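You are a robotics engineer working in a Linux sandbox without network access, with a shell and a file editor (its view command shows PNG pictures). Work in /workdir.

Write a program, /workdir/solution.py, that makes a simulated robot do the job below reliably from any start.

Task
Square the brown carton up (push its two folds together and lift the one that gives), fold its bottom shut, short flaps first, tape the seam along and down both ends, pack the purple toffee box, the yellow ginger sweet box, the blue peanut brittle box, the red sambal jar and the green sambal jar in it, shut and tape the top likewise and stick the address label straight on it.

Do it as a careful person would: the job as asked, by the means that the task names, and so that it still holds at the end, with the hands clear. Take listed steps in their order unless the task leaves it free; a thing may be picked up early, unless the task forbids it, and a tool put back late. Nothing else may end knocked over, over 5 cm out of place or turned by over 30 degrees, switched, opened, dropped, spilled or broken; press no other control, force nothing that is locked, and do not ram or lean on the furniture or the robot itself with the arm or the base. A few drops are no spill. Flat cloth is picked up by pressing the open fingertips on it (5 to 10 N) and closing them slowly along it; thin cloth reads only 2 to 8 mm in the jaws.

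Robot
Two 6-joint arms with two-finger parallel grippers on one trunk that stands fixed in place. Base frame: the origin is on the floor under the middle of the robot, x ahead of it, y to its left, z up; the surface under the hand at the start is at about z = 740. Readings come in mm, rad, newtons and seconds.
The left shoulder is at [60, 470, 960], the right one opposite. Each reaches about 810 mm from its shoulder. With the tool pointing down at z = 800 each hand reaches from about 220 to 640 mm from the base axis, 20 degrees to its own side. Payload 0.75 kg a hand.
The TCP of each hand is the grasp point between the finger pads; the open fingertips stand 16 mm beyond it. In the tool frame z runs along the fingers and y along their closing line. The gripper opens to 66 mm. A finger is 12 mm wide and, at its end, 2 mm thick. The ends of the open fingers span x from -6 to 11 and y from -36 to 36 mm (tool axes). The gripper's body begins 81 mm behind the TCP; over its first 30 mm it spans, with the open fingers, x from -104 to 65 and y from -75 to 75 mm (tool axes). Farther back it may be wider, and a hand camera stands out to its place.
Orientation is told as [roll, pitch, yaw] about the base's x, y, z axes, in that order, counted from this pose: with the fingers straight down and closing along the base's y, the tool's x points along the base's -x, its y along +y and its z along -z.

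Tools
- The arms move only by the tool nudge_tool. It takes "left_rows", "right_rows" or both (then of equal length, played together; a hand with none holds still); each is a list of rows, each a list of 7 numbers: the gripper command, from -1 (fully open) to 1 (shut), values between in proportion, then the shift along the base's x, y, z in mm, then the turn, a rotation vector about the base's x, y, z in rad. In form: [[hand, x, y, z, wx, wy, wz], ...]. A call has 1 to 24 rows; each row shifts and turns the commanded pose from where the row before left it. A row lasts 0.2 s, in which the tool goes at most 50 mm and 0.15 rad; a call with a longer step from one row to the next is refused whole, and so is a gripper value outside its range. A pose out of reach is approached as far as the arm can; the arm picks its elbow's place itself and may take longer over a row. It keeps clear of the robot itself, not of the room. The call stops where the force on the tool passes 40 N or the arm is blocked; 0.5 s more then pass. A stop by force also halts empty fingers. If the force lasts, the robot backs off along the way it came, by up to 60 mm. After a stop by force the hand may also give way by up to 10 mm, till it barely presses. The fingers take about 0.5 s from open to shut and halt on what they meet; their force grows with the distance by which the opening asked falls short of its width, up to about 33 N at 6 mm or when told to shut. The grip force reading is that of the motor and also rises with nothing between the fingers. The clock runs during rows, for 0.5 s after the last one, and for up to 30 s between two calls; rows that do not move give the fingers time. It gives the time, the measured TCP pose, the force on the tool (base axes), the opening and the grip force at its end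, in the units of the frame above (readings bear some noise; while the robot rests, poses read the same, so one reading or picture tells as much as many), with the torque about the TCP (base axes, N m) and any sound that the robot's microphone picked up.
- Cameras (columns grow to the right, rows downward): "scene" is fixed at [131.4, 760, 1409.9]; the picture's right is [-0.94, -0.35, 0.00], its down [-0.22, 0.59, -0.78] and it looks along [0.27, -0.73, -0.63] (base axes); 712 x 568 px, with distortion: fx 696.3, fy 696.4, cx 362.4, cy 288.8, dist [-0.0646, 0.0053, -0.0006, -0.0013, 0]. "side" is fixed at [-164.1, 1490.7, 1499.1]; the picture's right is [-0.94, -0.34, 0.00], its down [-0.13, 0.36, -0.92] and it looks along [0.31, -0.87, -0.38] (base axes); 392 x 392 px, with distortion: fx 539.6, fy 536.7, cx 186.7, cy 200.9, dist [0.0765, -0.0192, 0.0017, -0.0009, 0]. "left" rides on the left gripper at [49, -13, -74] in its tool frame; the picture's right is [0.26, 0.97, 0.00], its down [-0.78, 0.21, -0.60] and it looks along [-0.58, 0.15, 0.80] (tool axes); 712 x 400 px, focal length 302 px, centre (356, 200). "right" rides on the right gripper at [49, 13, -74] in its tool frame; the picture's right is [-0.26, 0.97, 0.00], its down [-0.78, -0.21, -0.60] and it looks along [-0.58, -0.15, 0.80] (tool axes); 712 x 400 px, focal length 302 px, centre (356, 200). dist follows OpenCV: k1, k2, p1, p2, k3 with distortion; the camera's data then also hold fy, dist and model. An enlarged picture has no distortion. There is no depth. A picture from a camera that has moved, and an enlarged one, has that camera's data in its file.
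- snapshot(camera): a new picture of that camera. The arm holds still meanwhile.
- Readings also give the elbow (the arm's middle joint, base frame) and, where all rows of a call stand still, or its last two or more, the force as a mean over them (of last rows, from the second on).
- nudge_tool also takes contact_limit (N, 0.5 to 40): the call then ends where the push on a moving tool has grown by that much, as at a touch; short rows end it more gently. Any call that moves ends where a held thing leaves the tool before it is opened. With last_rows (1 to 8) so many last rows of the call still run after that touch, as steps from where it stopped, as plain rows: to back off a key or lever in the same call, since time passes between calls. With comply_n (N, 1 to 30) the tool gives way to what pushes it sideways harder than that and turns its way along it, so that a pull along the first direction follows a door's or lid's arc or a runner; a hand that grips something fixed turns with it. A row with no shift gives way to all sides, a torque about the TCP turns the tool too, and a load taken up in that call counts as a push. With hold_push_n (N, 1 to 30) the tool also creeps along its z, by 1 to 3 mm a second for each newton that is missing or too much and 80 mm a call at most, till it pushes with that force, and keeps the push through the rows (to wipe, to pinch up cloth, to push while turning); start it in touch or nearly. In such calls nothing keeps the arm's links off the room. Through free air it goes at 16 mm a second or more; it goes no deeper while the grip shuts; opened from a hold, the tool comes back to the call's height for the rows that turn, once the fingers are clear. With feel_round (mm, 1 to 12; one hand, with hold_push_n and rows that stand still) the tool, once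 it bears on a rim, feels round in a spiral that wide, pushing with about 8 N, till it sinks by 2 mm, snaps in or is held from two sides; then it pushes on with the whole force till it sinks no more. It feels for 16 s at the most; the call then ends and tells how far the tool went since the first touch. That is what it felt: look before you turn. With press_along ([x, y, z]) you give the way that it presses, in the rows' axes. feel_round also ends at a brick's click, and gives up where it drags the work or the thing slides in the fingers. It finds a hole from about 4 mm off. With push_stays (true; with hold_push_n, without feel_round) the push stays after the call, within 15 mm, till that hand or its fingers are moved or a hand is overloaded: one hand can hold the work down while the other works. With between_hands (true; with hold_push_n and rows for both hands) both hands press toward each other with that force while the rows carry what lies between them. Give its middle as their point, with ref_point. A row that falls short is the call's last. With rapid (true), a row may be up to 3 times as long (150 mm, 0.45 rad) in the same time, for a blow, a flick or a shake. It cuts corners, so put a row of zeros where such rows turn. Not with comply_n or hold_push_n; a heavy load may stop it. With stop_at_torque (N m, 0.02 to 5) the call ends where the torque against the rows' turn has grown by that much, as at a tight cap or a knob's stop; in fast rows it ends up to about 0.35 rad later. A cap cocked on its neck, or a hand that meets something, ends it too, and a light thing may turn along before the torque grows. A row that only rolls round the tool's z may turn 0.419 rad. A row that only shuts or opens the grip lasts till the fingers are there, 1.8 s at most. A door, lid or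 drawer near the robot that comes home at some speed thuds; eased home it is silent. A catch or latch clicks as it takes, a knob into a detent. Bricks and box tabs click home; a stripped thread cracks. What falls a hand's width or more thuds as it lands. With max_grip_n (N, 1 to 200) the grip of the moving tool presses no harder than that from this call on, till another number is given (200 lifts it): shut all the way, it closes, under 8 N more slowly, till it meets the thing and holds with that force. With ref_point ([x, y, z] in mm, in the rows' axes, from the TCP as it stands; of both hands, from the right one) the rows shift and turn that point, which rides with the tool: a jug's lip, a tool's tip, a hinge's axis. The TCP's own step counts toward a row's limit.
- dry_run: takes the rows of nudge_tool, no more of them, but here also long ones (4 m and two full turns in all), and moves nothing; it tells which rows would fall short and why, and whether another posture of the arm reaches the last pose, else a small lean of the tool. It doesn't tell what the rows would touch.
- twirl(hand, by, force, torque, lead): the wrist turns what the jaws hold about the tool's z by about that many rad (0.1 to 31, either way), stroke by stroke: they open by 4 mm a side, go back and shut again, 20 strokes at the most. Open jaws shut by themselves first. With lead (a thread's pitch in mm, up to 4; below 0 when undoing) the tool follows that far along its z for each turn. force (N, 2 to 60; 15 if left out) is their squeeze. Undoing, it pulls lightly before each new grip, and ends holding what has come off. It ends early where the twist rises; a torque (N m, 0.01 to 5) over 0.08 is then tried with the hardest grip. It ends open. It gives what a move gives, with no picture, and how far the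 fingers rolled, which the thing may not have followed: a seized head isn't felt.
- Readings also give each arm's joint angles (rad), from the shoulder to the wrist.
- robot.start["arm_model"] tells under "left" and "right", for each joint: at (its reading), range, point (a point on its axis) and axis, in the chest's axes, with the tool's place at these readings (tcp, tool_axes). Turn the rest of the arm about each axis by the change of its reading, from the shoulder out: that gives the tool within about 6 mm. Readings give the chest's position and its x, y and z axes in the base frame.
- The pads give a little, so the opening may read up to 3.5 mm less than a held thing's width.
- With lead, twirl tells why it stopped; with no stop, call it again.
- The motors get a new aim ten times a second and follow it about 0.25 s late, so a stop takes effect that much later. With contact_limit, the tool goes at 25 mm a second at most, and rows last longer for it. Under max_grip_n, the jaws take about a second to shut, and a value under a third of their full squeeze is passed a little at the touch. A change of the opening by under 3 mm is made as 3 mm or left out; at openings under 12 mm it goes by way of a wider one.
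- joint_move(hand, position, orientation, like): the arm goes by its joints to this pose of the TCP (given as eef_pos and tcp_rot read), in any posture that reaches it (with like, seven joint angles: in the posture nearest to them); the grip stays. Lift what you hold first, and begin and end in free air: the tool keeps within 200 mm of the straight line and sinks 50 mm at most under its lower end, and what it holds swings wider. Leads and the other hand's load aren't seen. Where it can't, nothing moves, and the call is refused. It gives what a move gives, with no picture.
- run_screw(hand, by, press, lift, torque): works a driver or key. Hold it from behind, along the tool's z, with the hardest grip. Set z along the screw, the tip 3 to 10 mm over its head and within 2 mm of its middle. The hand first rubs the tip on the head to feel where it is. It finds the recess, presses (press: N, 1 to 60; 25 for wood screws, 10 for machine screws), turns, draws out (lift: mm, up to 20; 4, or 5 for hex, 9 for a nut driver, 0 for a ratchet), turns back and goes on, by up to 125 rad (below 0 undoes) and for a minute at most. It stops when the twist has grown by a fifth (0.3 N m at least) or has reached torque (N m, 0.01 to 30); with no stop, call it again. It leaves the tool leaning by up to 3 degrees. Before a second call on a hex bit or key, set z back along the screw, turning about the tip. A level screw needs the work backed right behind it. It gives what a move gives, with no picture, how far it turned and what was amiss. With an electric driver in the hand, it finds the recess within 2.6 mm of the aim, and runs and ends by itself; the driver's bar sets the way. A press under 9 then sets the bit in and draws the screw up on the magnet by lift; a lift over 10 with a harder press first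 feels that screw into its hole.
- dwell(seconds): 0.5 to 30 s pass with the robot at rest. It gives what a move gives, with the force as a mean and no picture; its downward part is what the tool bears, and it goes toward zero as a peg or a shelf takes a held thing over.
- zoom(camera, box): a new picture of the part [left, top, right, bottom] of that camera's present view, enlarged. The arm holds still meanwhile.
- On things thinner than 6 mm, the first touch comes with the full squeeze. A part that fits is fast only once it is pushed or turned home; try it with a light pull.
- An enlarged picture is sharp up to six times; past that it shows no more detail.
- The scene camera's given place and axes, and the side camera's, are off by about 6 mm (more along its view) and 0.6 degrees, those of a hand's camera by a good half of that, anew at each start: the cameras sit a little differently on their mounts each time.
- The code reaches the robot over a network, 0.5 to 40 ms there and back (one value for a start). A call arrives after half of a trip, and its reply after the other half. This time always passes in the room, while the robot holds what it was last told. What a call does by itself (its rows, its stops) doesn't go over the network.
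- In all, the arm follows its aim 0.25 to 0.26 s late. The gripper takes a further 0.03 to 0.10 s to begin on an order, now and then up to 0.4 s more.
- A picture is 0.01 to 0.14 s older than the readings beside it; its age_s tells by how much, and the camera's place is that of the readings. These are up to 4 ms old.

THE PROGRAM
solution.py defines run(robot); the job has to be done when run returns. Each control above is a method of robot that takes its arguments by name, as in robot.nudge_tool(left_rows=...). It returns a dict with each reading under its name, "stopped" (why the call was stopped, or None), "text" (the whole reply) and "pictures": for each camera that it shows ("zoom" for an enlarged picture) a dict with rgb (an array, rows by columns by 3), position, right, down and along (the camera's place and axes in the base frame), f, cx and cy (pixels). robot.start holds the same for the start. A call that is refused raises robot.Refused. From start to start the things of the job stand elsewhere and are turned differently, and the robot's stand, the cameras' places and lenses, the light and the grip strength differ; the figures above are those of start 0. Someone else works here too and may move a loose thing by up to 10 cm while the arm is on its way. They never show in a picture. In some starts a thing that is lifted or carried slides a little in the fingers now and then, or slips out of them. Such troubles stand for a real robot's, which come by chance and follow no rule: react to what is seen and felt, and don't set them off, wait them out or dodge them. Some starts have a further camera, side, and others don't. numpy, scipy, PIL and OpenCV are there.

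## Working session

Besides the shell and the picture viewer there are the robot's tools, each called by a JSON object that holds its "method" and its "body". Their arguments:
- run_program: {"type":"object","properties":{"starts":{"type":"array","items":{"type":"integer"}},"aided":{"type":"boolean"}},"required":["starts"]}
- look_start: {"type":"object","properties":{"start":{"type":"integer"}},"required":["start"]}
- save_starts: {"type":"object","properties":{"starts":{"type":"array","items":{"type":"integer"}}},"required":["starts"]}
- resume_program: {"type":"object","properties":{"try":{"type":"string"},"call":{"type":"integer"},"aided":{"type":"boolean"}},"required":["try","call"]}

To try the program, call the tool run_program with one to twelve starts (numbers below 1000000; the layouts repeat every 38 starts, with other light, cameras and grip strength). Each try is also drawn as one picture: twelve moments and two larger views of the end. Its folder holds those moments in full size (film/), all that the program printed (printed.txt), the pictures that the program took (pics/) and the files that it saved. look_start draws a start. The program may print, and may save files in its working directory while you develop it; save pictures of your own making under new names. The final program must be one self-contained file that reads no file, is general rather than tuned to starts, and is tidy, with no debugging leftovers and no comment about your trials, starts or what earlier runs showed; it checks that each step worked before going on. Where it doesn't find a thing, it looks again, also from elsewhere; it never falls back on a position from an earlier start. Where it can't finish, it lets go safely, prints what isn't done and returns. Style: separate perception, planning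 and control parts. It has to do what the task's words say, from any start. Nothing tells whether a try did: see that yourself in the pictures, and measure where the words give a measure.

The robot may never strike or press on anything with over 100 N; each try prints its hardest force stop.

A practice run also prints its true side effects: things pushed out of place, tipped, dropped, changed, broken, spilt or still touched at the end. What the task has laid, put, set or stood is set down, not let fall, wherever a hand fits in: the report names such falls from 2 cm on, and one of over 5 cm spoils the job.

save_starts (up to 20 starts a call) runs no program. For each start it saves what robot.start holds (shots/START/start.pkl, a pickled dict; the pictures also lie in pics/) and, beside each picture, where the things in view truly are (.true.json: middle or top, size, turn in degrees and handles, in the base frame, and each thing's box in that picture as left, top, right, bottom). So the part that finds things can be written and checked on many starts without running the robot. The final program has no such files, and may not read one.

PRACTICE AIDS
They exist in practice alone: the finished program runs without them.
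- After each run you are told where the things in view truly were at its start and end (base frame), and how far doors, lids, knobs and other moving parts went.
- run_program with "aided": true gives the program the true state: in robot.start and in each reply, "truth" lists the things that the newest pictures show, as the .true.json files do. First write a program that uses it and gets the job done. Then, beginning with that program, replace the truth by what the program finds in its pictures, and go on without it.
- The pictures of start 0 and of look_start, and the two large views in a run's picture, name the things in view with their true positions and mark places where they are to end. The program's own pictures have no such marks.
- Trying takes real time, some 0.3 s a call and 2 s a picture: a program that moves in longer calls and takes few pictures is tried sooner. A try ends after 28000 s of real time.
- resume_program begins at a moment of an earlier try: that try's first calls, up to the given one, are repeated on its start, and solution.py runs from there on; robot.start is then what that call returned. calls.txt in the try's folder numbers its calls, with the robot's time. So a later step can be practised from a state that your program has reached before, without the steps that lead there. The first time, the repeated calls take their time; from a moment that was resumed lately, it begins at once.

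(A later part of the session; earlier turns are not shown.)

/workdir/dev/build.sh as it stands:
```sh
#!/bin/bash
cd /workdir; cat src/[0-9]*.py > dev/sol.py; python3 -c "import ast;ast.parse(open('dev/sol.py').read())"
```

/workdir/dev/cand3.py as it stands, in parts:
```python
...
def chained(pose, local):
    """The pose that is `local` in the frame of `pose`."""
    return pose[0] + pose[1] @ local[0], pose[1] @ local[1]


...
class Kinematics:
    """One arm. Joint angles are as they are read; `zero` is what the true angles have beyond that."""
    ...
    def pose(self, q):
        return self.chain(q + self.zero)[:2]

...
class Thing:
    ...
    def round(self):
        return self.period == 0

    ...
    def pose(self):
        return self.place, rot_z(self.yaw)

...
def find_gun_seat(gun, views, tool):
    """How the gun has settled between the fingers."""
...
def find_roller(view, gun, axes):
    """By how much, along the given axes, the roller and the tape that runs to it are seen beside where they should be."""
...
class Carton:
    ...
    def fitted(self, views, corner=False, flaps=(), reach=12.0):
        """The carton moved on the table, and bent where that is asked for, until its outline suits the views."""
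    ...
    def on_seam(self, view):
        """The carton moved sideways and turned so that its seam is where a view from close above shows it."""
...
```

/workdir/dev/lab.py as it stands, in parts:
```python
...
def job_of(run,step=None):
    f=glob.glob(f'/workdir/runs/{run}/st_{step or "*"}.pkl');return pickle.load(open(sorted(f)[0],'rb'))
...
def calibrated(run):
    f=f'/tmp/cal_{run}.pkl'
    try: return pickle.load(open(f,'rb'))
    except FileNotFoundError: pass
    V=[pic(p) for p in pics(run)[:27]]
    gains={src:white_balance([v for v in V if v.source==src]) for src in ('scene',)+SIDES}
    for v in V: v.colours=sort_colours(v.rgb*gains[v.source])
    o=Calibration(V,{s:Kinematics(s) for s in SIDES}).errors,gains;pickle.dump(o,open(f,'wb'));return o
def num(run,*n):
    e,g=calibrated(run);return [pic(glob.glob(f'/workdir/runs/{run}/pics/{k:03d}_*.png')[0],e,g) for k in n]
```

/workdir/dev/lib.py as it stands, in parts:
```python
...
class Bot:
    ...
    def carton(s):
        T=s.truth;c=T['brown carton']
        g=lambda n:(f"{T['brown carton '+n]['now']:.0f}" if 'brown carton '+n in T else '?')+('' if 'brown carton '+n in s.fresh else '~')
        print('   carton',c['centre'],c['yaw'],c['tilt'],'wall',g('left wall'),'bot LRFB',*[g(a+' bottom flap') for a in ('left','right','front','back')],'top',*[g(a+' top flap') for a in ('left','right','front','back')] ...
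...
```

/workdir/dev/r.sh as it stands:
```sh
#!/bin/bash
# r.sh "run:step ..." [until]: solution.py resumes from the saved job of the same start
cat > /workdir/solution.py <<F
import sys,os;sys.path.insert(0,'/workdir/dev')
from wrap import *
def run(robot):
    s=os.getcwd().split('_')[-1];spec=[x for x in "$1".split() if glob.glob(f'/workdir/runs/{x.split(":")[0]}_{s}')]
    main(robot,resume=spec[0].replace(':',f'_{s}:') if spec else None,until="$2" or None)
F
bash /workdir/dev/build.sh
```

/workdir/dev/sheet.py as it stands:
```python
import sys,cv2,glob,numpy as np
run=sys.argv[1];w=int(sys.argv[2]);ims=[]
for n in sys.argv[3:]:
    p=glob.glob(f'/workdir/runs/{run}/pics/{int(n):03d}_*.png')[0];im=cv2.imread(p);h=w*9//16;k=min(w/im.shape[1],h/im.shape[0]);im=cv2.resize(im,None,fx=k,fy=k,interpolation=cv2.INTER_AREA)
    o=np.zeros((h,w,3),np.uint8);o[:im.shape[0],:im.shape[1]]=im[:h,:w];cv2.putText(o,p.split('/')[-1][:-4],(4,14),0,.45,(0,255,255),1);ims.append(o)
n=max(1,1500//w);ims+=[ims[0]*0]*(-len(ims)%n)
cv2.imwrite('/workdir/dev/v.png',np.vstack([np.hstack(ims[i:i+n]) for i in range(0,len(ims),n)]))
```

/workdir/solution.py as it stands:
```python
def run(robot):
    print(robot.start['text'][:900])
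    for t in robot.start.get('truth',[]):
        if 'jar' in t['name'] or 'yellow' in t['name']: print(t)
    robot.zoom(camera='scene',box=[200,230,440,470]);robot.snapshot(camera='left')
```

View /workdir/dev/v.png

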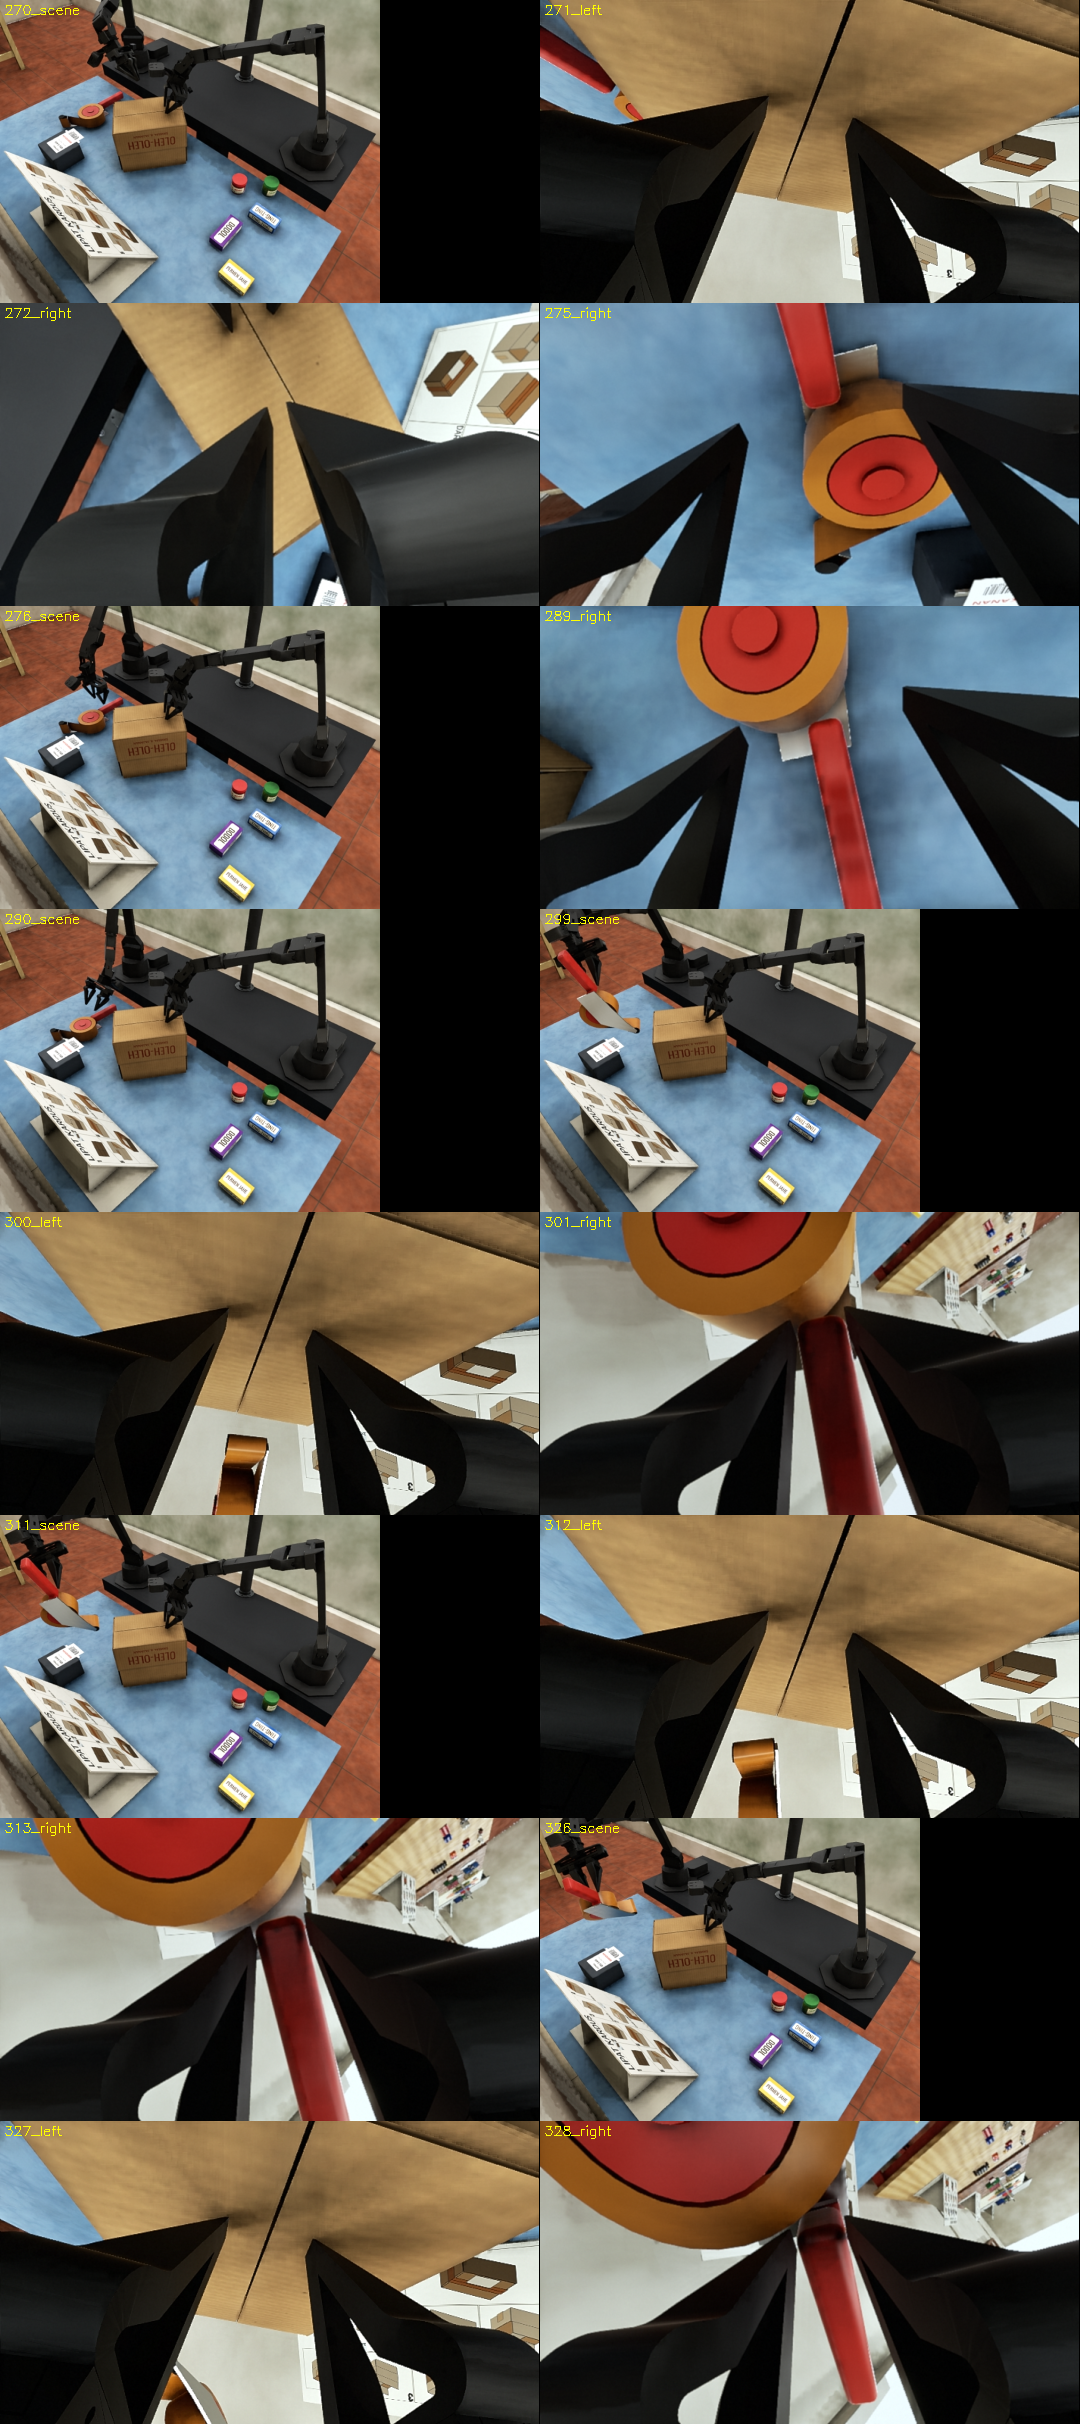

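```bash
cd /workdir; ls runs/134_start92/pics | tail -5; python3 -c "
import cv2,glob,numpy as np
F=sorted(glob.glob('runs/134_start92/pics/*.png'))[-2:]
I=[cv2.imread(f) for f in F];I=[cv2.resize(i,None,fx=600/i.shape[0],fy=600/i.shape[0]) for i in I]
cv2.imwrite('/workdir/dev/v.png',np.hstack(I))"; bash dev/r.sh ""; cat solution.py; cat src/32_hands.py | sed -n 1,258p | grep -n "class GunHand" -A45
```

```text
078_zoom.json
078_zoom.png
079_left.json
079_left.png
import sys,os;sys.path.insert(0,'/workdir/dev')
from wrap import *
def run(robot):
    s=os.getcwd().split('_')[-1];spec=[x for x in "".split() if glob.glob(f'/workdir/runs/{x.split(":")[0]}_{s}')]
    main(robot,resume=spec[0].replace(':',f'_{s}:') if spec else None,until="" or None)
79:class GunHand:
80-    """Poses of the tool that holds the tape gun."""
81-
82-    BALLS = np.array([(20, 0, 29, 45), (35, 9, 29, 56), (-110, -17, 29, 22), (-145, -17, 29, 18), (100, -25, 29, 35), (141, -50, 29, 28)])
83-
84-    def __init__(self, arm, seat):
85-        self.seat = seat
86-        arm.hold(np.c_[seat[0] + self.BALLS[:, :3] @ seat[1].T, self.BALLS[:, 3]], 4.6, seat[0] + seat[1] @ ROLLER)
87-
88-    def lying(self, gun):
89-        return chained(gun.pose, inverse(self.seat))
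90-
91-    def rolling(self, carton, along, up, degrees):
92-        """The roller is over the seam's line, and the gun points down, turned by `degrees` toward the far end."""
93-        s = carton.axes[:, 0]
94-        x, y = mix(-Z, s, degrees * DEG), mix(s, Z, degrees * DEG)
95-        return chained(placed(carton.at(along, 0, up), np.column_stack([x, y, cross(x, y)]), ROLLER), inverse(self.seat))
96-
97-
98-def on_its_nose(pose, side, degrees, pitch, way_round):
99-    """The pose of the tool that holds the gun by the end of its handle and has raised that by these degrees.
100-
101-    `side` is 1 for a gun that lies upside down and -1 for one that is upright.
102-    """
103-    grip = vec(145, 17 * side, 0) + rot_y(degrees * DEG) @ vec(-245, 0, 22 - 2 * side)
104-    return chained(pose, (grip, frame(mix(-Z, X, pitch * DEG), y=Y * way_round)))
105-
106-
107-def righting_ways(place, home, home_yaw):
108-    """Ways, as (cost, [above, at, ...], None), that hang the overturned gun up, turn it round and lay it down near its home."""
109-    gun, obstacles = place.gun, place.obstacles(place.gun)[1:]
110-    room = np.array([(x, y, 30) for x in range(-160, 230, 38) for y in (-65, 0, 65)])
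111-    rests = []
112-    for x, y, turn in itertools.product(range(-90, 31, 30), range(-210, 121, 30), (0, -25, 25)):
113-        rest = home + (x, y, 0), rot_z(home_yaw + turn * DEG)
114-        points = rest[0] + room @ rest[1].T
115-        if min((points[:, :2] - place.low).min() + 50, *(other.distance(points).min() for other in obstacles)) > 12:
116-            rests.append((np.hypot(x, y) / 150 + abs(turn) / 50, rest, home_yaw + turn * DEG))
117-    for (cost, rest, yaw), pitch, way_round, more in itertools.product(sorted(rests, key=lambda r: r[0])[:6], (0, 25), (1, -1), (0, -2 * np.pi)):
118-        lifting = [on_its_nose(gun.pose, 1, degrees, pitch * (1 - degrees / 80), way_round) for degrees in (0, 15, 30, 45, 60, 80)]
119-        laying = [on_its_nose(rest, -1, degrees, np.interp(degrees, (0, 60), (25, 45)), -way_round) for degrees in (70, 55, 40, 25, 14, 7)]
120-        hung, turn = at_height(lifting[-1][0], TABLE + 300), (yaw - gun.yaw + np.pi) % (2 * np.pi) + more
121-        turning = [(hung + (at_height(laying[0][0], hung[2]) - hung) * t, rot_z(turn * t) @ lifting[-1][1]) for t in np.linspace(0, 1, 7)]
122-        yield cost + abs(turn) / 6, [shifted(lifting[0], Z * 75), *lifting, *turning, (turning[-1][0], laying[0][1]), *laying], None
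123-
124-
```

View /workdir/dev/v.png

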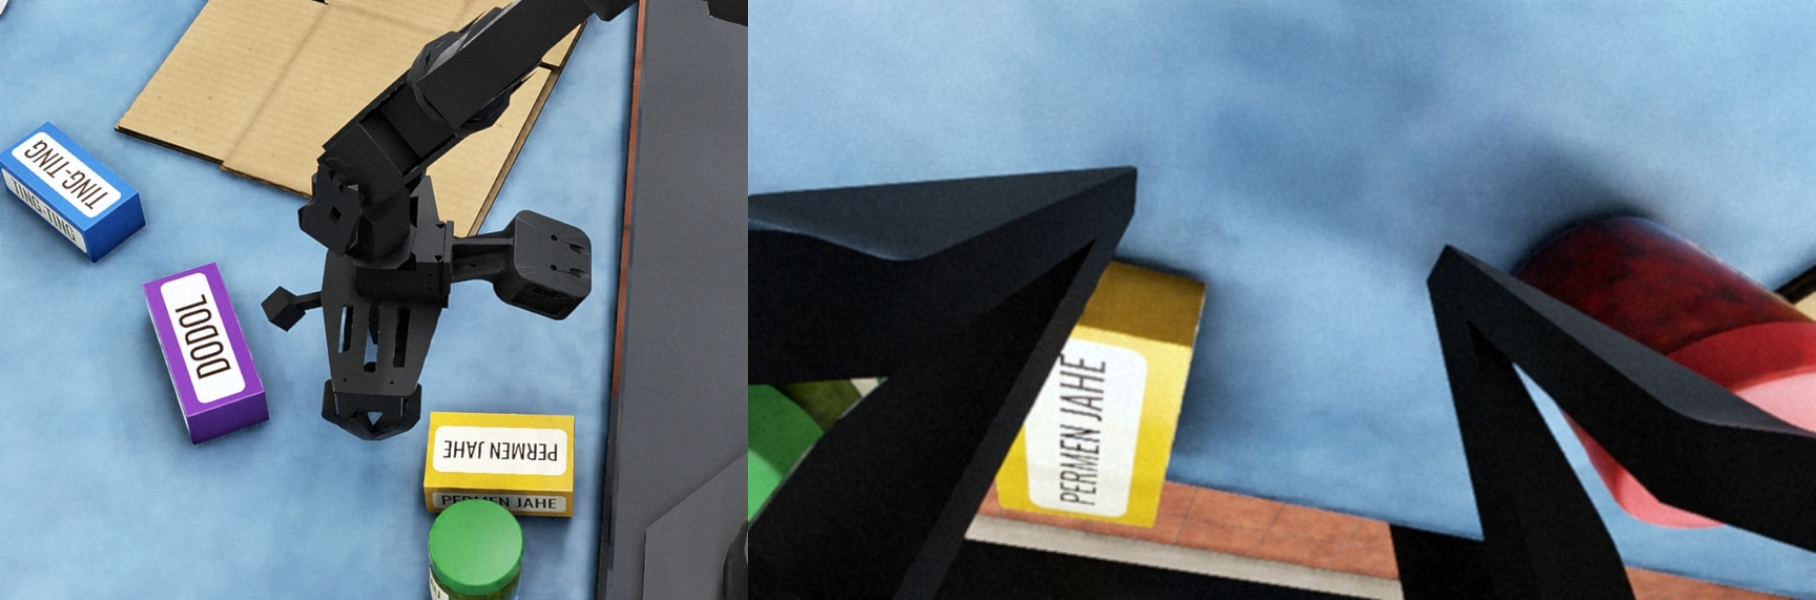

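{"method": "run_program", "body": {"starts": [88,97], "aided": true}}

```text
start 88: the program ran to its end; ended at 1098 s after 829 calls; force stops 0; side effects: none; picture: runs/135_start88/film.png
truly, at the start (base frame, mm): brown carton middle [282.0, -74.0, 742.0], turned -85.0 degrees; purple toffee box middle [408.0, 164.0, 756.0], turned 11.0 degrees; brown carton inside top [238.0, -78.0, 828.0], turned -85.0 degrees; yellow ginger sweet box middle [547.0, -104.0, 755.0], turned 70.0 degrees; blue peanut brittle box middle [516.0, 76.0, 757.0], turned 168.0 degrees; red sambal jar middle [253.0, 191.0, 770.0], turned 123.0 degrees; green sambal jar middle [250.0, 297.0, 770.0], turned -153.0 degrees; address label middle [622.0, -428.0, 815.0], turned -97.0 degrees; brown carton back wall middle [296.0, -243.0, 752.0], turned to 178.0 degrees (shut 90.0, open 0.0); brown carton back top flap middle [390.0, -235.0, 752.0], turned to 0.0 degrees (shut 90.0, open 0.0); brown carton front top flap middle [376.0, -66.0, 742.0], turned to 0.0 degrees (shut 90.0, open 0.0); brown carton left wall middle [279.0, -39.0, 749.0], turned to 2.0 degrees (shut 90.0, open 0.0); brown carton left top flap middle [369.0, -31.0, 749.0], turned to 0.0 degrees (shut 90.0, open 0.0); brown carton right wall middle [299.0, -278.0, 745.0], turned to 2.0 degrees (shut 90.0, open 0.0); brown carton right top flap middle [389.0, -271.0, 745.0], turned to -0.0 degrees (shut 90.0, open 0.0); brown carton back bottom flap middle [203.0, -251.0, 752.0], turned to 0.0 degrees (shut 90.0, open 0.0)
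truly, at the end (base frame, mm): brown carton middle [353.0, -161.0, 792.0], turned 142.0 degrees; purple toffee box middle [424.0, -58.0, 763.0], turned 143.0 degrees; brown carton inside top [406.0, -92.0, 748.0], turned 142.0 degrees; yellow ginger sweet box middle [416.0, -45.0, 794.0], turned 144.0 degrees; blue peanut brittle box middle [376.0, -125.0, 765.0], turned -35.0 degrees; red sambal jar middle [366.0, 11.0, 777.0], turned 42.0 degrees; address label middle [382.0, -127.0, 845.0], turned 52.0 degrees; red tape gun middle [381.0, -479.0, 769.0], turned 5.0 degrees; brown carton front top flap middle [379.0, -126.0, 843.0], turned to 90.3 degrees (shut 90.0, open 0.0); brown carton left top flap middle [466.0, -139.0, 839.0], turned to 90.3 degrees (shut 90.0, open 0.0); brown carton left wall middle [501.0, -165.0, 792.0], turned to 88.3 degrees (shut 90.0, open 0.0); label feeder middle [648.0, -431.0, 777.0], turned -97.0 degrees; brown carton back top flap middle [429.0, -54.0, 843.0], turned to 90.2 degrees (shut 90.0, open 0.0); brown carton right top flap middle [343.0, -41.0, 839.0], turned to 90.0 degrees (shut 90.0, open 0.0); brown carton left bottom flap middle [466.0, -139.0, 745.0], turned to 89.7 degrees (shut 90.0, open 0.0)
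truly, parts that move: brown carton back wall turns from 90 (shut) to 0 (open) degrees: 178 at the start, 45 to 178 on the way, 91.7 at the end; brown carton back top flap turns from 90 (shut) to 0 (open) degrees: 0 at the start, -0.7 to 90.3 on the way, 90.2 at the end; brown carton front top flap turns from 90 (shut) to 0 (open) degrees: 0 at the start, 0 to 90.3 on the way, 90.3 at the end; brown carton left wall turns from 90 (shut) to 0 (open) degrees: 2 at the start, 2 to 135 on the way, 88.3 at the end; brown carton left top flap turns from 90 (shut) to 0 (open) degrees: 0 at the start, 0 to 149.1 on the way, 90.3 at the end; brown carton right wall turns from 90 (shut) to 0 (open) degrees: 2 at the start, 2 to 135 on the way, 88.3 at the end; brown carton right top flap turns from 90 (shut) to 0 (open) degrees: -0 at the start, -0 to 96.7 on the way, 90 at the end; brown carton back bottom flap turns from 90 (shut) to 0 (open) degrees: 0 at the start, -3.4 to 90.3 on the way, 90 at the end

start 97: the program ran to its end; ended at 1056 s after 815 calls; force stops 0; side effects: none; picture: runs/135_start97/film.png
truly, at the start (base frame, mm): brown carton middle [391.0, 25.0, 742.0], turned -96.0 degrees; purple toffee box middle [360.0, 397.0, 756.0], turned 92.0 degrees; brown carton inside top [347.0, 30.0, 828.0], turned -96.0 degrees; yellow ginger sweet box middle [511.0, 232.0, 755.0], turned -31.0 degrees; blue peanut brittle box middle [316.0, 254.0, 757.0], turned -123.0 degrees; red sambal jar middle [414.0, 215.0, 770.0], turned 174.0 degrees; green sambal jar middle [211.0, 415.0, 770.0], turned -169.0 degrees; address label middle [585.0, -250.0, 815.0], turned -90.0 degrees; brown carton back wall middle [374.0, -144.0, 752.0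], turned to 178.0 degrees (shut 90.0, open 0.0); brown carton back bottom flap middle [281.0, -134.0, 752.0], turned to 0.0 degrees (shut 90.0, open 0.0); brown carton left wall middle [395.0, 60.0, 749.0], turned to 2.0 degrees (shut 90.0, open 0.0); brown carton front bottom flap middle [298.0, 35.0, 742.0], turned to 0.0 degrees (shut 90.0, open 0.0); brown carton left bottom flap middle [306.0, 69.0, 749.0], turned to 0.0 degrees (shut 90.0, open 0.0); brown carton back top flap middle [467.0, -154.0, 752.0], turned to 0.0 degrees (shut 90.0, open 0.0); brown carton front top flap middle [485.0, 15.0, 742.0], turned to 0.0 degrees (shut 90.0, open 0.0); brown carton left top flap middle [485.0, 51.0, 749.0], turned to 0.0 degrees (shut 90.0, open 0.0)
truly, at the end (base frame, mm): brown carton middle [313.0, -89.0, 792.0], turned 144.0 degrees; purple toffee box middle [382.0, 15.0, 763.0], turned 146.0 degrees; brown carton inside top [364.0, -19.0, 748.0], turned 144.0 degrees; yellow ginger sweet box middle [375.0, 27.0, 794.0], turned 145.0 degrees; blue peanut brittle box middle [333.0, -52.0, 765.0], turned 145.0 degrees; red sambal jar middle [322.0, 78.0, 777.0], turned -25.0 degrees; green sambal jar middle [271.0, 1.0, 777.0], turned -176.0 degrees; address label middle [336.0, -50.0, 845.0], turned 54.0 degrees; red tape gun middle [377.0, -380.0, 769.0], turned 2.0 degrees; brown carton front top flap middle [338.0, -55.0, 843.0], turned to 90.3 degrees (shut 90.0, open 0.0); brown carton left top flap middle [424.0, -65.0, 839.0], turned to 90.0 degrees (shut 90.0, open 0.0); brown carton back top flap middle [385.0, 19.0, 843.0], turned to 90.2 degrees (shut 90.0, open 0.0); label feeder middle [611.0, -250.0, 777.0], turned -90.0 degrees; brown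 carton right top flap middle [299.0, 30.0, 839.0], turned to 90.0 degrees (shut 90.0, open 0.0); brown carton back wall middle [411.0, 54.0, 792.0], turned to 92.0 degrees (shut 90.0, open 0.0); brown carton left wall middle [460.0, -90.0, 792.0], turned to 88.0 degrees (shut 90.0, open 0.0)
truly, parts that move: brown carton back wall turns from 90 (shut) to 0 (open) degrees: 178 at the start, 45 to 178 on the way, 92 at the end; brown carton back bottom flap turns from 90 (shut) to 0 (open) degrees: 0 at the start, -2.5 to 90.3 on the way, 90 at the end; brown carton left wall turns from 90 (shut) to 0 (open) degrees: 2 at the start, 2 to 135 on the way, 88 at the end; brown carton front bottom flap turns from 90 (shut) to 0 (open) degrees: 0 at the start, 0 to 90.3 on the way, 90 at the end; brown carton left bottom flap turns from 90 (shut) to 0 (open) degrees: 0 at the start, 0 to 147.1 on the way, 89.7 at the end; brown carton back top flap turns from 90 (shut) to 0 (open) degrees: 0 at the start, -0.2 to 90.3 on the way, 90.2 at the end; brown carton front top flap turns from 90 (shut) to 0 (open) degrees: 0 at the start, -0.4 to 90.3 on the way, 90.3 at the end; brown carton left top flap turns from 90 (shut) to 0 (open) degrees: 0 at the start, 0 to 145.2 on the way, 90 at the end
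```

```bash
cd /workdir; awk '/== shut_bottom/,/== tape /' runs/135_start97/log.txt | cut -c1-190; echo; awk '/== shut_top/,/== tape_top/' runs/135_start88/log.txt | cut -c1-190
```

```text
== shut_bottom call 306 sim 388 real 485 T[296, -102, 875] -35/90 w88,88~ B 90 90 90 90 T -0 0~ 10 2~
   gunfound (20313, 0.96)
   gun 21.7 [ 1.  -1.   1.3]
   gunfound (27109, 0.96)
   gun 21.7 [-0.1  1.7 -0.1]
   seat 47.57 [-2.7  4.5] 48834.0 0.93
   M[344 -36 876] yaw-36 cor90 up[90 90 90 90] lo[0 0 0 0] sh1.00 | T[296, -102, 875] -35/90 w88,88~ B 90 90 90 90 T -0 0~ 10~ 2~
   seam -0.5 0.46 0.4
   roller [8.4 6.2] 1840.1 0.98
   M[343 -37 876] yaw-36 cor90 up[90 90 90 90] lo[0 0 0 0] sh0.00 | T[296, -102, 875] -35/90 w88,88~ B 90 90 90 90 T -0 0~ 10~ 2~
  bring R[175  23  74]m[1 1 3] f [1.3 2.8 1.6] true[177  25  79] ax[-1 -5] t-19 w22 T[295, -102, 875] -35/90 
  [136   2 -19  35] R[135   0   5]m[ 1  0 -3] f [ 4.6  0.9 -0.1] true[139   1   7] ax[-2 -4] t-18 w22 T[296, -101, 876] -35/90 
  [136  13 -19  40] R[133  -1  17]m[ 2  1 -4] f [ 4.1 -0.6 -0.8] true[140   2  17] ax[-2 -4] t-18 w22 T[296, -101, 876] -35/90  rip
  [136  38 -19  40] R[133  -2  38]m[2 2 0] f [ 3.3  0.5 -1.3] true[141   0  38] ax[-1 -4] t-17 w22 T[296, -101, 876] -35/90  rip
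  [136  44 -19  25] R[133  -2  45]m[ 2  2 -1] f [ 2.4 -0.1 -1.3] true[140  -1  44] ax[-1 -4] t-17 w22 T[296, -101, 876] -35/90 
  [136  69 -12   5] R[131  -1  71]m[ 5  1 -2] f [ 0.   0.4 -0.1] true[138   1  72] ax[-1 -4] t-10 w22 T[296, -101, 876] -35/90 
  [104  70  -5   0] R[106  -2  71]m[-2  2 -1] f [0.9 2.  1.4] true[110   2  73] ax[ 0 -5] t-3 w22 T[296, -101, 876] -35/90 
  [103  65  -3  40] R[106  -5  63]m[-4  5  2] f [1.  2.  2.9] true[110  -2  65] ax[ 0 -4] t-1 w22 T[296, -101, 876] -35/90 
  [107  65  -3  60] R[107  -4  63]m[-1  4  2] f [-0.1  0.8  3. ] true[109  -3  66] ax[ 0 -4] t-3 w22 T[296, -101, 876] -35/90  rip
  [107  65  -3  60] R[107  -4  63]m[0 4 2] f [0.9 0.3 6.7] true[109  -3  65] ax[ 0 -4] t-3 w22 T[296, -101, 876] -35/90 
  [80 65  2 60] R[84 -3 62]m[-4  3  3] f [1.4 2.  6.6] true[85 -3 65] ax[-1 -3] t2 w22 T[296, -101, 876] -35/90  rip
  [45 65  8 60] R[50 -2 63]m[-5  2  2] f [1.2 0.6 7. ] true[49 -1 66] ax[ 0 -4] t8 w22 T[296, -101, 876] -35/90  rip
  [20 65 13 60] R[23 -1 63]m[-3  1  2] f [ 1.1 -1.3  6.9] true[22 -9 66] ax[ 1 -3] t13 w22 T[300, -95, 876] -35/90  rip
  [-8 65 20 60] R[-6  0 65]m[-2  0  0] f [ 1.3 -0.5  6.2] true[-10  -7  66] ax[ 1 -3] t19 w22 T[300, -95, 876] -35/90  rip, rip
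  [-40  65  28  60] R[-38   0  64]m[-2  0  1] f [ 1.4 -0.8  5. ] true[-39  -7  66] ax[ 1 -3] t28 w22 T[300, -95, 876] -35/90  rip, rip
  [-75  65  37  60] R[-73  -1  64]m[-2  1  1] f [ 1.6 -1.1  6.3] true[-74  -8  65] ax[ 2 -2] t36 w22 T[300, -95, 876] -35/90  rip
  [-98  65  43  60] R[-97   0  64]m[0 0 1] f [ 1.6 -0.2  4.6] true[-98  -7  66] ax[ 3 -2] t43 w22 T[300, -95, 876] -35/90  rip
  [-111   65   46   60] R[-109    0   63]m[-2  0  2] f [1.5 0.2 5.3] true[-107   -7   66] ax[ 2 -2] t47 w22 T[300, -95, 876] -35/90  rip
  [-132   65   50   40] R[-139   -4   51]m[ 7  4 13] f [ 0.9  1.3 -1.6] true[-140  -13   53] ax[ 2 -1] t49 w22 T[301, -95, 876] -35/90 
  [-138   45   56    0] R[-140    2   53]m[ 2 -2 -8] f [ 0.1 -0.4  0.1] true[-142   -7   53] ax[ 2 -2] t56 w22 T[301, -95, 876] -35/90 
  [-143   45   56    0] R[-145    2   50]m[ 3 -2 -5] f [-1.3  0.2  1.6] true[-146   -4   48] ax[ 3 -2] t55 w22 T[301, -95, 876] -35/90 
  [-136   44   58   35] R[-132    3   45]m[-4 -3 -1] f [-3.6  0.4  0.3] true[-134   -3   39] ax[ 4 -2] t57 w22 T[301, -94, 876] -35/90 
  [-136   37   58   40] R[-131    2   39]m[-4 -2 -2] f [-5.1 -0.6  2. ] true[-134   -4   34] ax[ 3 -2] t57 w22 T[301, -94, 876] -35/90 
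  [-136   37   58   48] R[-130    2   38]m[-5 -2 -1] f [-4.2  0.6  0.8] true[-134   -6   32] ax[ 3 -2] t56 w22 T[301, -94, 876] -35/90 
  [-136   37   58   55] R[-129    1   40]m[-6 -1 -3] f [-5.9  1.1  1.5] true[-134   -5   32] ax[ 3 -1] t55 w22 T[301, -94, 876] -35/90  rip
  [-136   13   58   40] R[-129    2   14]m[-6 -2 -1] f [-5.1  0.5  1.4] true[-133   -4    8] ax[ 3 -2] t55 w22 T[301, -94, 876] -35/90  rip
  [-136    2   58   25] R[-129    2    8]m[-6 -2 -6] f [-1.1  0.5  0.1] true[-133   -3    1] ax[ 3 -2] t55 w22 T[301, -94, 876] -35/90 
  [397]  heard: snap
  [-240  110   10    0] R[-245   -2  112]m[ 5  1 -2] f [-0.   0.8 -0.8] true[-254   -8  110] ax[ 1 -4] t7 w22 T[301, -94, 876] -35/90  snap
   M[350 -29 876] yaw-37 cor90 up[90 90 90 90] lo[0 0 0 0] sh0.99 | T[301, -94, 876] -35/90 w88,88 B 90 90 90 90 T -0 0 10~ 2~
   tape [27 28 27 27 27 28 28 29 29 29 30 29 28 28 28 28 26 26 25 25 26 24 24 25 25 25 24 23 21 20 19 19 18 17 18 19 20] {-1: array([34., 34., 34., 33.], dtype=float32), 1: array([25., 26., 
== tape call 415 sim 515 real 723 T[301, -94, 876] -35/90 w88,88 B 90 90 90 90 T -0 0 10~ 2~

== shut_top call 672 sim 888 real 1263 T[353, -161, 792] 142/90 w88,88 B 90 90~ 90~ 90 T 90 90 90 90
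   gunfound (30210, 0.98)
   gun 21.8 [-0.5 -0.9 -0.1]
   seat 37.59 [0.2 1.8] 45429.0 0.96
   M[405 -89 794] yaw-35 cor90 up[90 90 90 90] lo[90 90 90 90] sh0.99 | T[353, -161, 792] 142/90 w88~,88 B 90 90~ 90~ 90 T 90 90 90 90
   seam -4.0 -2.98 0.42
   roller [7.1 2. ] 1914.7 0.96
   M[403 -93 794] yaw-38 cor90 up[90 90 90 90] lo[90 90 90 90] sh0.00 | T[353, -161, 792] 142/90 w88~,88 B 90 90~ 90~ 90 T 90 90 90 90
  bring R[177 -13  85]m[ 3 -2 -2] f [-0.8 -0.7 -0.5] true[175 -11  86] ax[3 4] t-18 w22 T[353, -161, 792] 142/90 
  [136   2 -19  35] R[135   0   3]m[ 1  0 -1] f [4.7 1.3 0. ] true[134   3   3] ax[ 0 -4] t-18 w22 T[353, -161, 792] 142/90  rip
  [136  13 -19  40] R[133  -1  12]m[3 1 1] f [ 3.6 -0.7 -0.1] true[136   4  10] ax[ 0 -4] t-18 w22 T[353, -161, 792] 142/90 
  [136  38 -19  40] R[133  -2  38]m[3 2 0] f [ 4.   0.3 -1.7] true[135   4  37] ax[-1 -5] t-18 w22 T[353, -161, 792] 142/90  rip
  [136  44 -19  25] R[132   0  45]m[ 4  0 -1] f [ 2.  -0.3 -0.5] true[135   6  43] ax[ 0 -5] t-17 w22 T[353, -161, 792] 142/90 
  [136  69 -12   5] R[129   0  70]m[ 6  0 -1] f [0.8 0.9 0.5] true[132   7  69] ax[ 0 -5] t-11 w22 T[353, -161, 792] 142/90 
  [104  70  -5   0] R[102  -1  71]m[ 2  1 -1] f [-0.   1.6 -0.3] true[103   5  71] ax[ 1 -5] t-4 w22 T[353, -161, 792] 142/90 
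  [103  65  -3  40] R[104  -2  65]m[-1  2  0] f [-0.1  0.3  3. ] true[104   1  66] ax[ 1 -4] t-2 w22 T[353, -161, 792] 142/90 
  [107  65  -3  60] R[107  -1  65]m[0 1 0] f [-0.5 -1.8  6.2] true[104   1  66] ax[ 1 -4] t-3 w22 T[353, -161, 792] 142/90  rip
  [107  65  -3  60] R[106  -3  65]m[0 3 0] f [-0.5 -0.3  4. ] true[105   1  66] ax[ 1 -4] t-3 w22 T[353, -161, 792] 142/90 
  [80 65  2 60] R[84 -4 64]m[-4  4  1] f [1.  1.5 5.4] true[83 -2 66] ax[ 1 -4] t2 w22 T[353, -161, 792] 142/90  rip
  [45 65  8 60] R[47 -1 65]m[-2  1  0] f [0.6 1.5 6.5] true[44  2 66] ax[ 1 -5] t8 w22 T[353, -161, 792] 142/90  rip, rip
  [20 65 13 60] R[23 -3 65]m[-2  3  1] f [0.9 1.9 5.8] true[22 -2 66] ax[ 2 -4] t13 w22 T[353, -161, 792] 142/90  rip
  [-8 65 20 60] R[-4 -4 64]m[-4  4  2] f [0.5 0.6 8.8] true[-6 -4 66] ax[ 2 -3] t20 w22 T[353, -161, 792] 142/90  rip, rip
  [-40  65  28  60] R[-37  -4  62]m[-3  4  3] f [ 0.6 -1.1  7.8] true[-40  -6  65] ax[ 2 -1] t28 w22 T[353, -161, 792] 142/90  rip
  [-75  65  37  60] R[-70  -3  63]m[-5  3  3] f [ 1.  -0.3  5.3] true[-71  -4  66] ax[ 3 -2] t38 w22 T[353, -161, 792] 142/90  rip, rip
  [-98  65  43  60] R[-94  -1  62]m[-4  1  3] f [ 1.1 -1.5  6.7] true[-96  -2  66] ax[ 3 -2] t43 w22 T[353, -161, 792] 142/90  rip
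  [-111   65   46   60] R[-107   -1   62]m[-4  1  3] f [ 1.5 -0.7  5.5] true[-109   -3   65] ax[ 3 -2] t46 w22 T[353, -161, 792] 142/90  rip
  [-132   65   50   40] R[-134   -5   54]m[ 2  5 11] f [0.1 0.4 0.1] true[-136   -8   57] ax[ 2 -1] t49 w22 T[353, -161, 792] 142/90 
  [-138   45   56    0] R[-138    0   44]m[1 0 1] f [ 1.1 -0.1 -1.1] true[-139   -2   48] ax[ 4 -1] t56 w22 T[353, -161, 792] 142/90 
  [-136   44   58   35] R[-134   -1   44]m[-1  1  0] f [-2.3  0.7 -0.9] true[-137   -5   47] ax[ 3 -1] t57 w22 T[353, -161, 792] 142/90 
  [-136   37   58   40] R[-133   -1   39]m[-2  1 -2] f [-5.  -0.5  0.7] true[-138   -6   39] ax[2 0] t57 w22 T[353, -161, 792] 142/90  rip
  [-136   13   58   40] R[-132   -3   15]m[-3  3 -2] f [-5.3  0.6  0.6] true[-137   -7   16] ax[ 2 -1] t57 w22 T[353, -161, 792] 142/90  rip
  [-136    2   58   25] R[-133   -3    2]m[-3  3  0] f [-3.1  0.9  0.7] true[-138   -7    3] ax[ 3 -1] t57 w22 T[353, -161, 792] 142/90 
  [744]  heard: snap
  [-240  110   10    0] R[-241   -4  104]m[1 4 6] f [-0.4  0.2 -0.4] true[-246   -8  107] ax[ 1 -2] t9 w22 T[353, -161, 792] 142/90  snap
   M[404 -93 794] yaw-38 cor90 up[90 90 90 90] lo[90 90 90 90] sh1.00 | T[353, -161, 792] 142/90 w88,88 B 90 90~ 90~ 90 T 90 90 90 90
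   tape [18 21 21 25 26 25 25 27 26 27 27 27 28 27 27 26 25 25 24 24 25 27 27 27 28 29 29 28 27 26 24 22 21 20 19 19 18] {-1: array([30., 30., 30., 32.], dtype=float32), 1: array([29., 28., 
   gunfound (21044, 0.98)
   gun 21.8 [ 0.9 -0.2  0.7]
== tape_top call 772 sim 1011 real 1527 T[353, -161, 792] 142/90 w88~,88 B 90 90~ 90~ 90 T 90 90 90 90
```

```bash
cd /workdir/dev; cat > ta.py <<'EOF'
from lab import *
sol.DEV=sys.modules['wrap']
def bring(run,n,ref,step):
    job=job_of(ref,step)[0];V=num(run,n,n+1,n+2);e,g=calibrated(run)
    k=Kinematics('right');k.zero=e['right'][6:];tool=k.pose(V[2].q)
    c=job.place.carton.fitted(V).fitted(V);print(n,'carton',c.centre,round(c.yaw/DEG,1),round(c.share,2),'q',V[2].q*10)
    try: seat=find_gun_seat(job.place.gun,V,tool)
    except Trouble as t: print(t);return
    c=c.on_seam(V[1]);G=chained(tool,seat);a=find_roller(V[1],G,c.axes[:,1:])
    print('  roller at',(G[0]+G[1]@ROLLER-c.centre)@c.axes)
    return V
W=[]
for n in (299,311,326): W+=bring('133_start97',n,'135_start97','shut_bottom')
for n in (585,657,731): W+=bring('133_start88',n,'135_start88','shut_top')
EOF
python3 ta.py;  sed -n '570,632p' ../runs/133_start88/calls.txt | awk '{printf "%s %s %s; ", $1,$2,substr($4,1,5)}'; python3 sheet.py 133_start88 520 585 586 587 657 658 659 731 732 733
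```

```text
299 carton [343.8 -31.1 875.5] -37.0 0.99 q [ 3.1  4.3  9.8  7.  12.  -5.4]
   seat 41.3 [ 1.1 33.9] 52725.0 0.92
   seam -1.5 0.46 0.43
   roller [5.6 3.5] 1834.2 0.99
  roller at [177.2  16.9  75.9]
311 carton [343.9 -31.5 875.5] -36.9 1.0 q [ 3.1  4.1  9.8  7.  12.  -5.4]
   seat 27.15 [ 4.8 31.5] 55133.0 0.92
   seam -1.5 0.23 0.41
   roller [10.8 -2. ] 2046.8 0.98
  roller at [176.3 -28.6  89.6]
326 carton [344.1 -31.3 875.5] -36.6 1.0 q [ 3.2  4.2  9.8  7.  11.9 -5.4]
   seat 6.18 [12.4 33.4] 62545.0 0.92
   seam -1.5 0.0 0.45
   roller [0.2 9.1] 660.1 0.54
  roller at [185.7 -82.5 115.9]
585 carton [408.7 -80.9 794.2] -32.3 0.99 q [ 2.   7.2  7.9  7.3 12.6 -7.3]
   seat 35.46 [0.8 6.6] 46400.0 0.96
   seam -3.0 -2.52 0.43
   roller [11.8  3.4] 1802.6 0.95
  roller at [179.6 -24.3  75.2]
657 carton [412.4 -81.5 794.2] -33.8 0.99 q [ 2.   6.9  8.   7.3 12.6 -7.3]
   seat 33.53 [-1.5  4.9] 44511.0 0.98
   seam 15.5 -5.73 0.01
   roller [-25.2  -6.9] 0.0 0.0
  roller at [174.9 -41.7  86.4]
731 carton [413.6 -83.2 794.2] -33.9 0.99 q [ 2.   6.9  8.   7.3 12.6 -7.3]
   seat 31.32 [-2.5  5.3] 45240.0 0.97
   seam -4.0 -1.83 0.02
   roller [-25.8  -7.6] 0.0 0.0
  roller at [172.1 -47.8  86.3]
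570 939.0 nudge; 571 941.8 nudge; 572 943.5 nudge; 573 944.8 nudge; 574 946.4 nudge; 575 947.9 nudge; 576 948.6 nudge; 577 949.7 nudge; 578 950.5 nudge; 579 952.0 nudge; 580 952.9 nudge; 581 958.2 nudge; 582 959.4 nudge; 583 961.9 nudge; 584 967.3 nudge; 585 972.0 nudge; 586 973.4 nudge; 587 974.7 nudge; 588 975.4 nudge; 589 976.8 nudge; 590 978.6 nudge; 591 980.5 nudge; 592 985.9 nudge; 593 990.2 nudge; 594 991.2 dwell; 595 991.3 snaps; 596 991.3 snaps; 597 991.4 snaps; 598 993.9 nudge; 599 994.6 nudge; 600 995.5 nudge; 601 996.6 nudge; 602 1002.0 nudge; 603 1006.5 nudge; 604 1007.2 nudge; 605 1007.3 snaps; 606 1007.3 snaps; 607 1009.2 nudge; 608 1010.0 nudge; 609 1011.1 nudge; 610 1012.4 nudge; 611 1013.4 dwell; 612 1015.6 nudge; 613 1020.9 nudge; 614 1023.5 nudge; 615 1023.5 snaps; 616 1023.5 snaps; 617 1023.6 snaps; 618 1024.7 nudge; 619 1026.4 nudge; 620 1027.3 nudge; 621 1028.8 nudge; 622 1029.9 nudge; 623 1030.8 nudge; 624 1031.6 nudge; 625 1032.3 nudge; 626 1033.2 nudge; 627 1034.8 nudge; 628 1035.5 nudge; 629 1036.2 nudge; 630 1036.9 nudge; 631 1037.9 nudge; 632 1039.2 nudge; 
```

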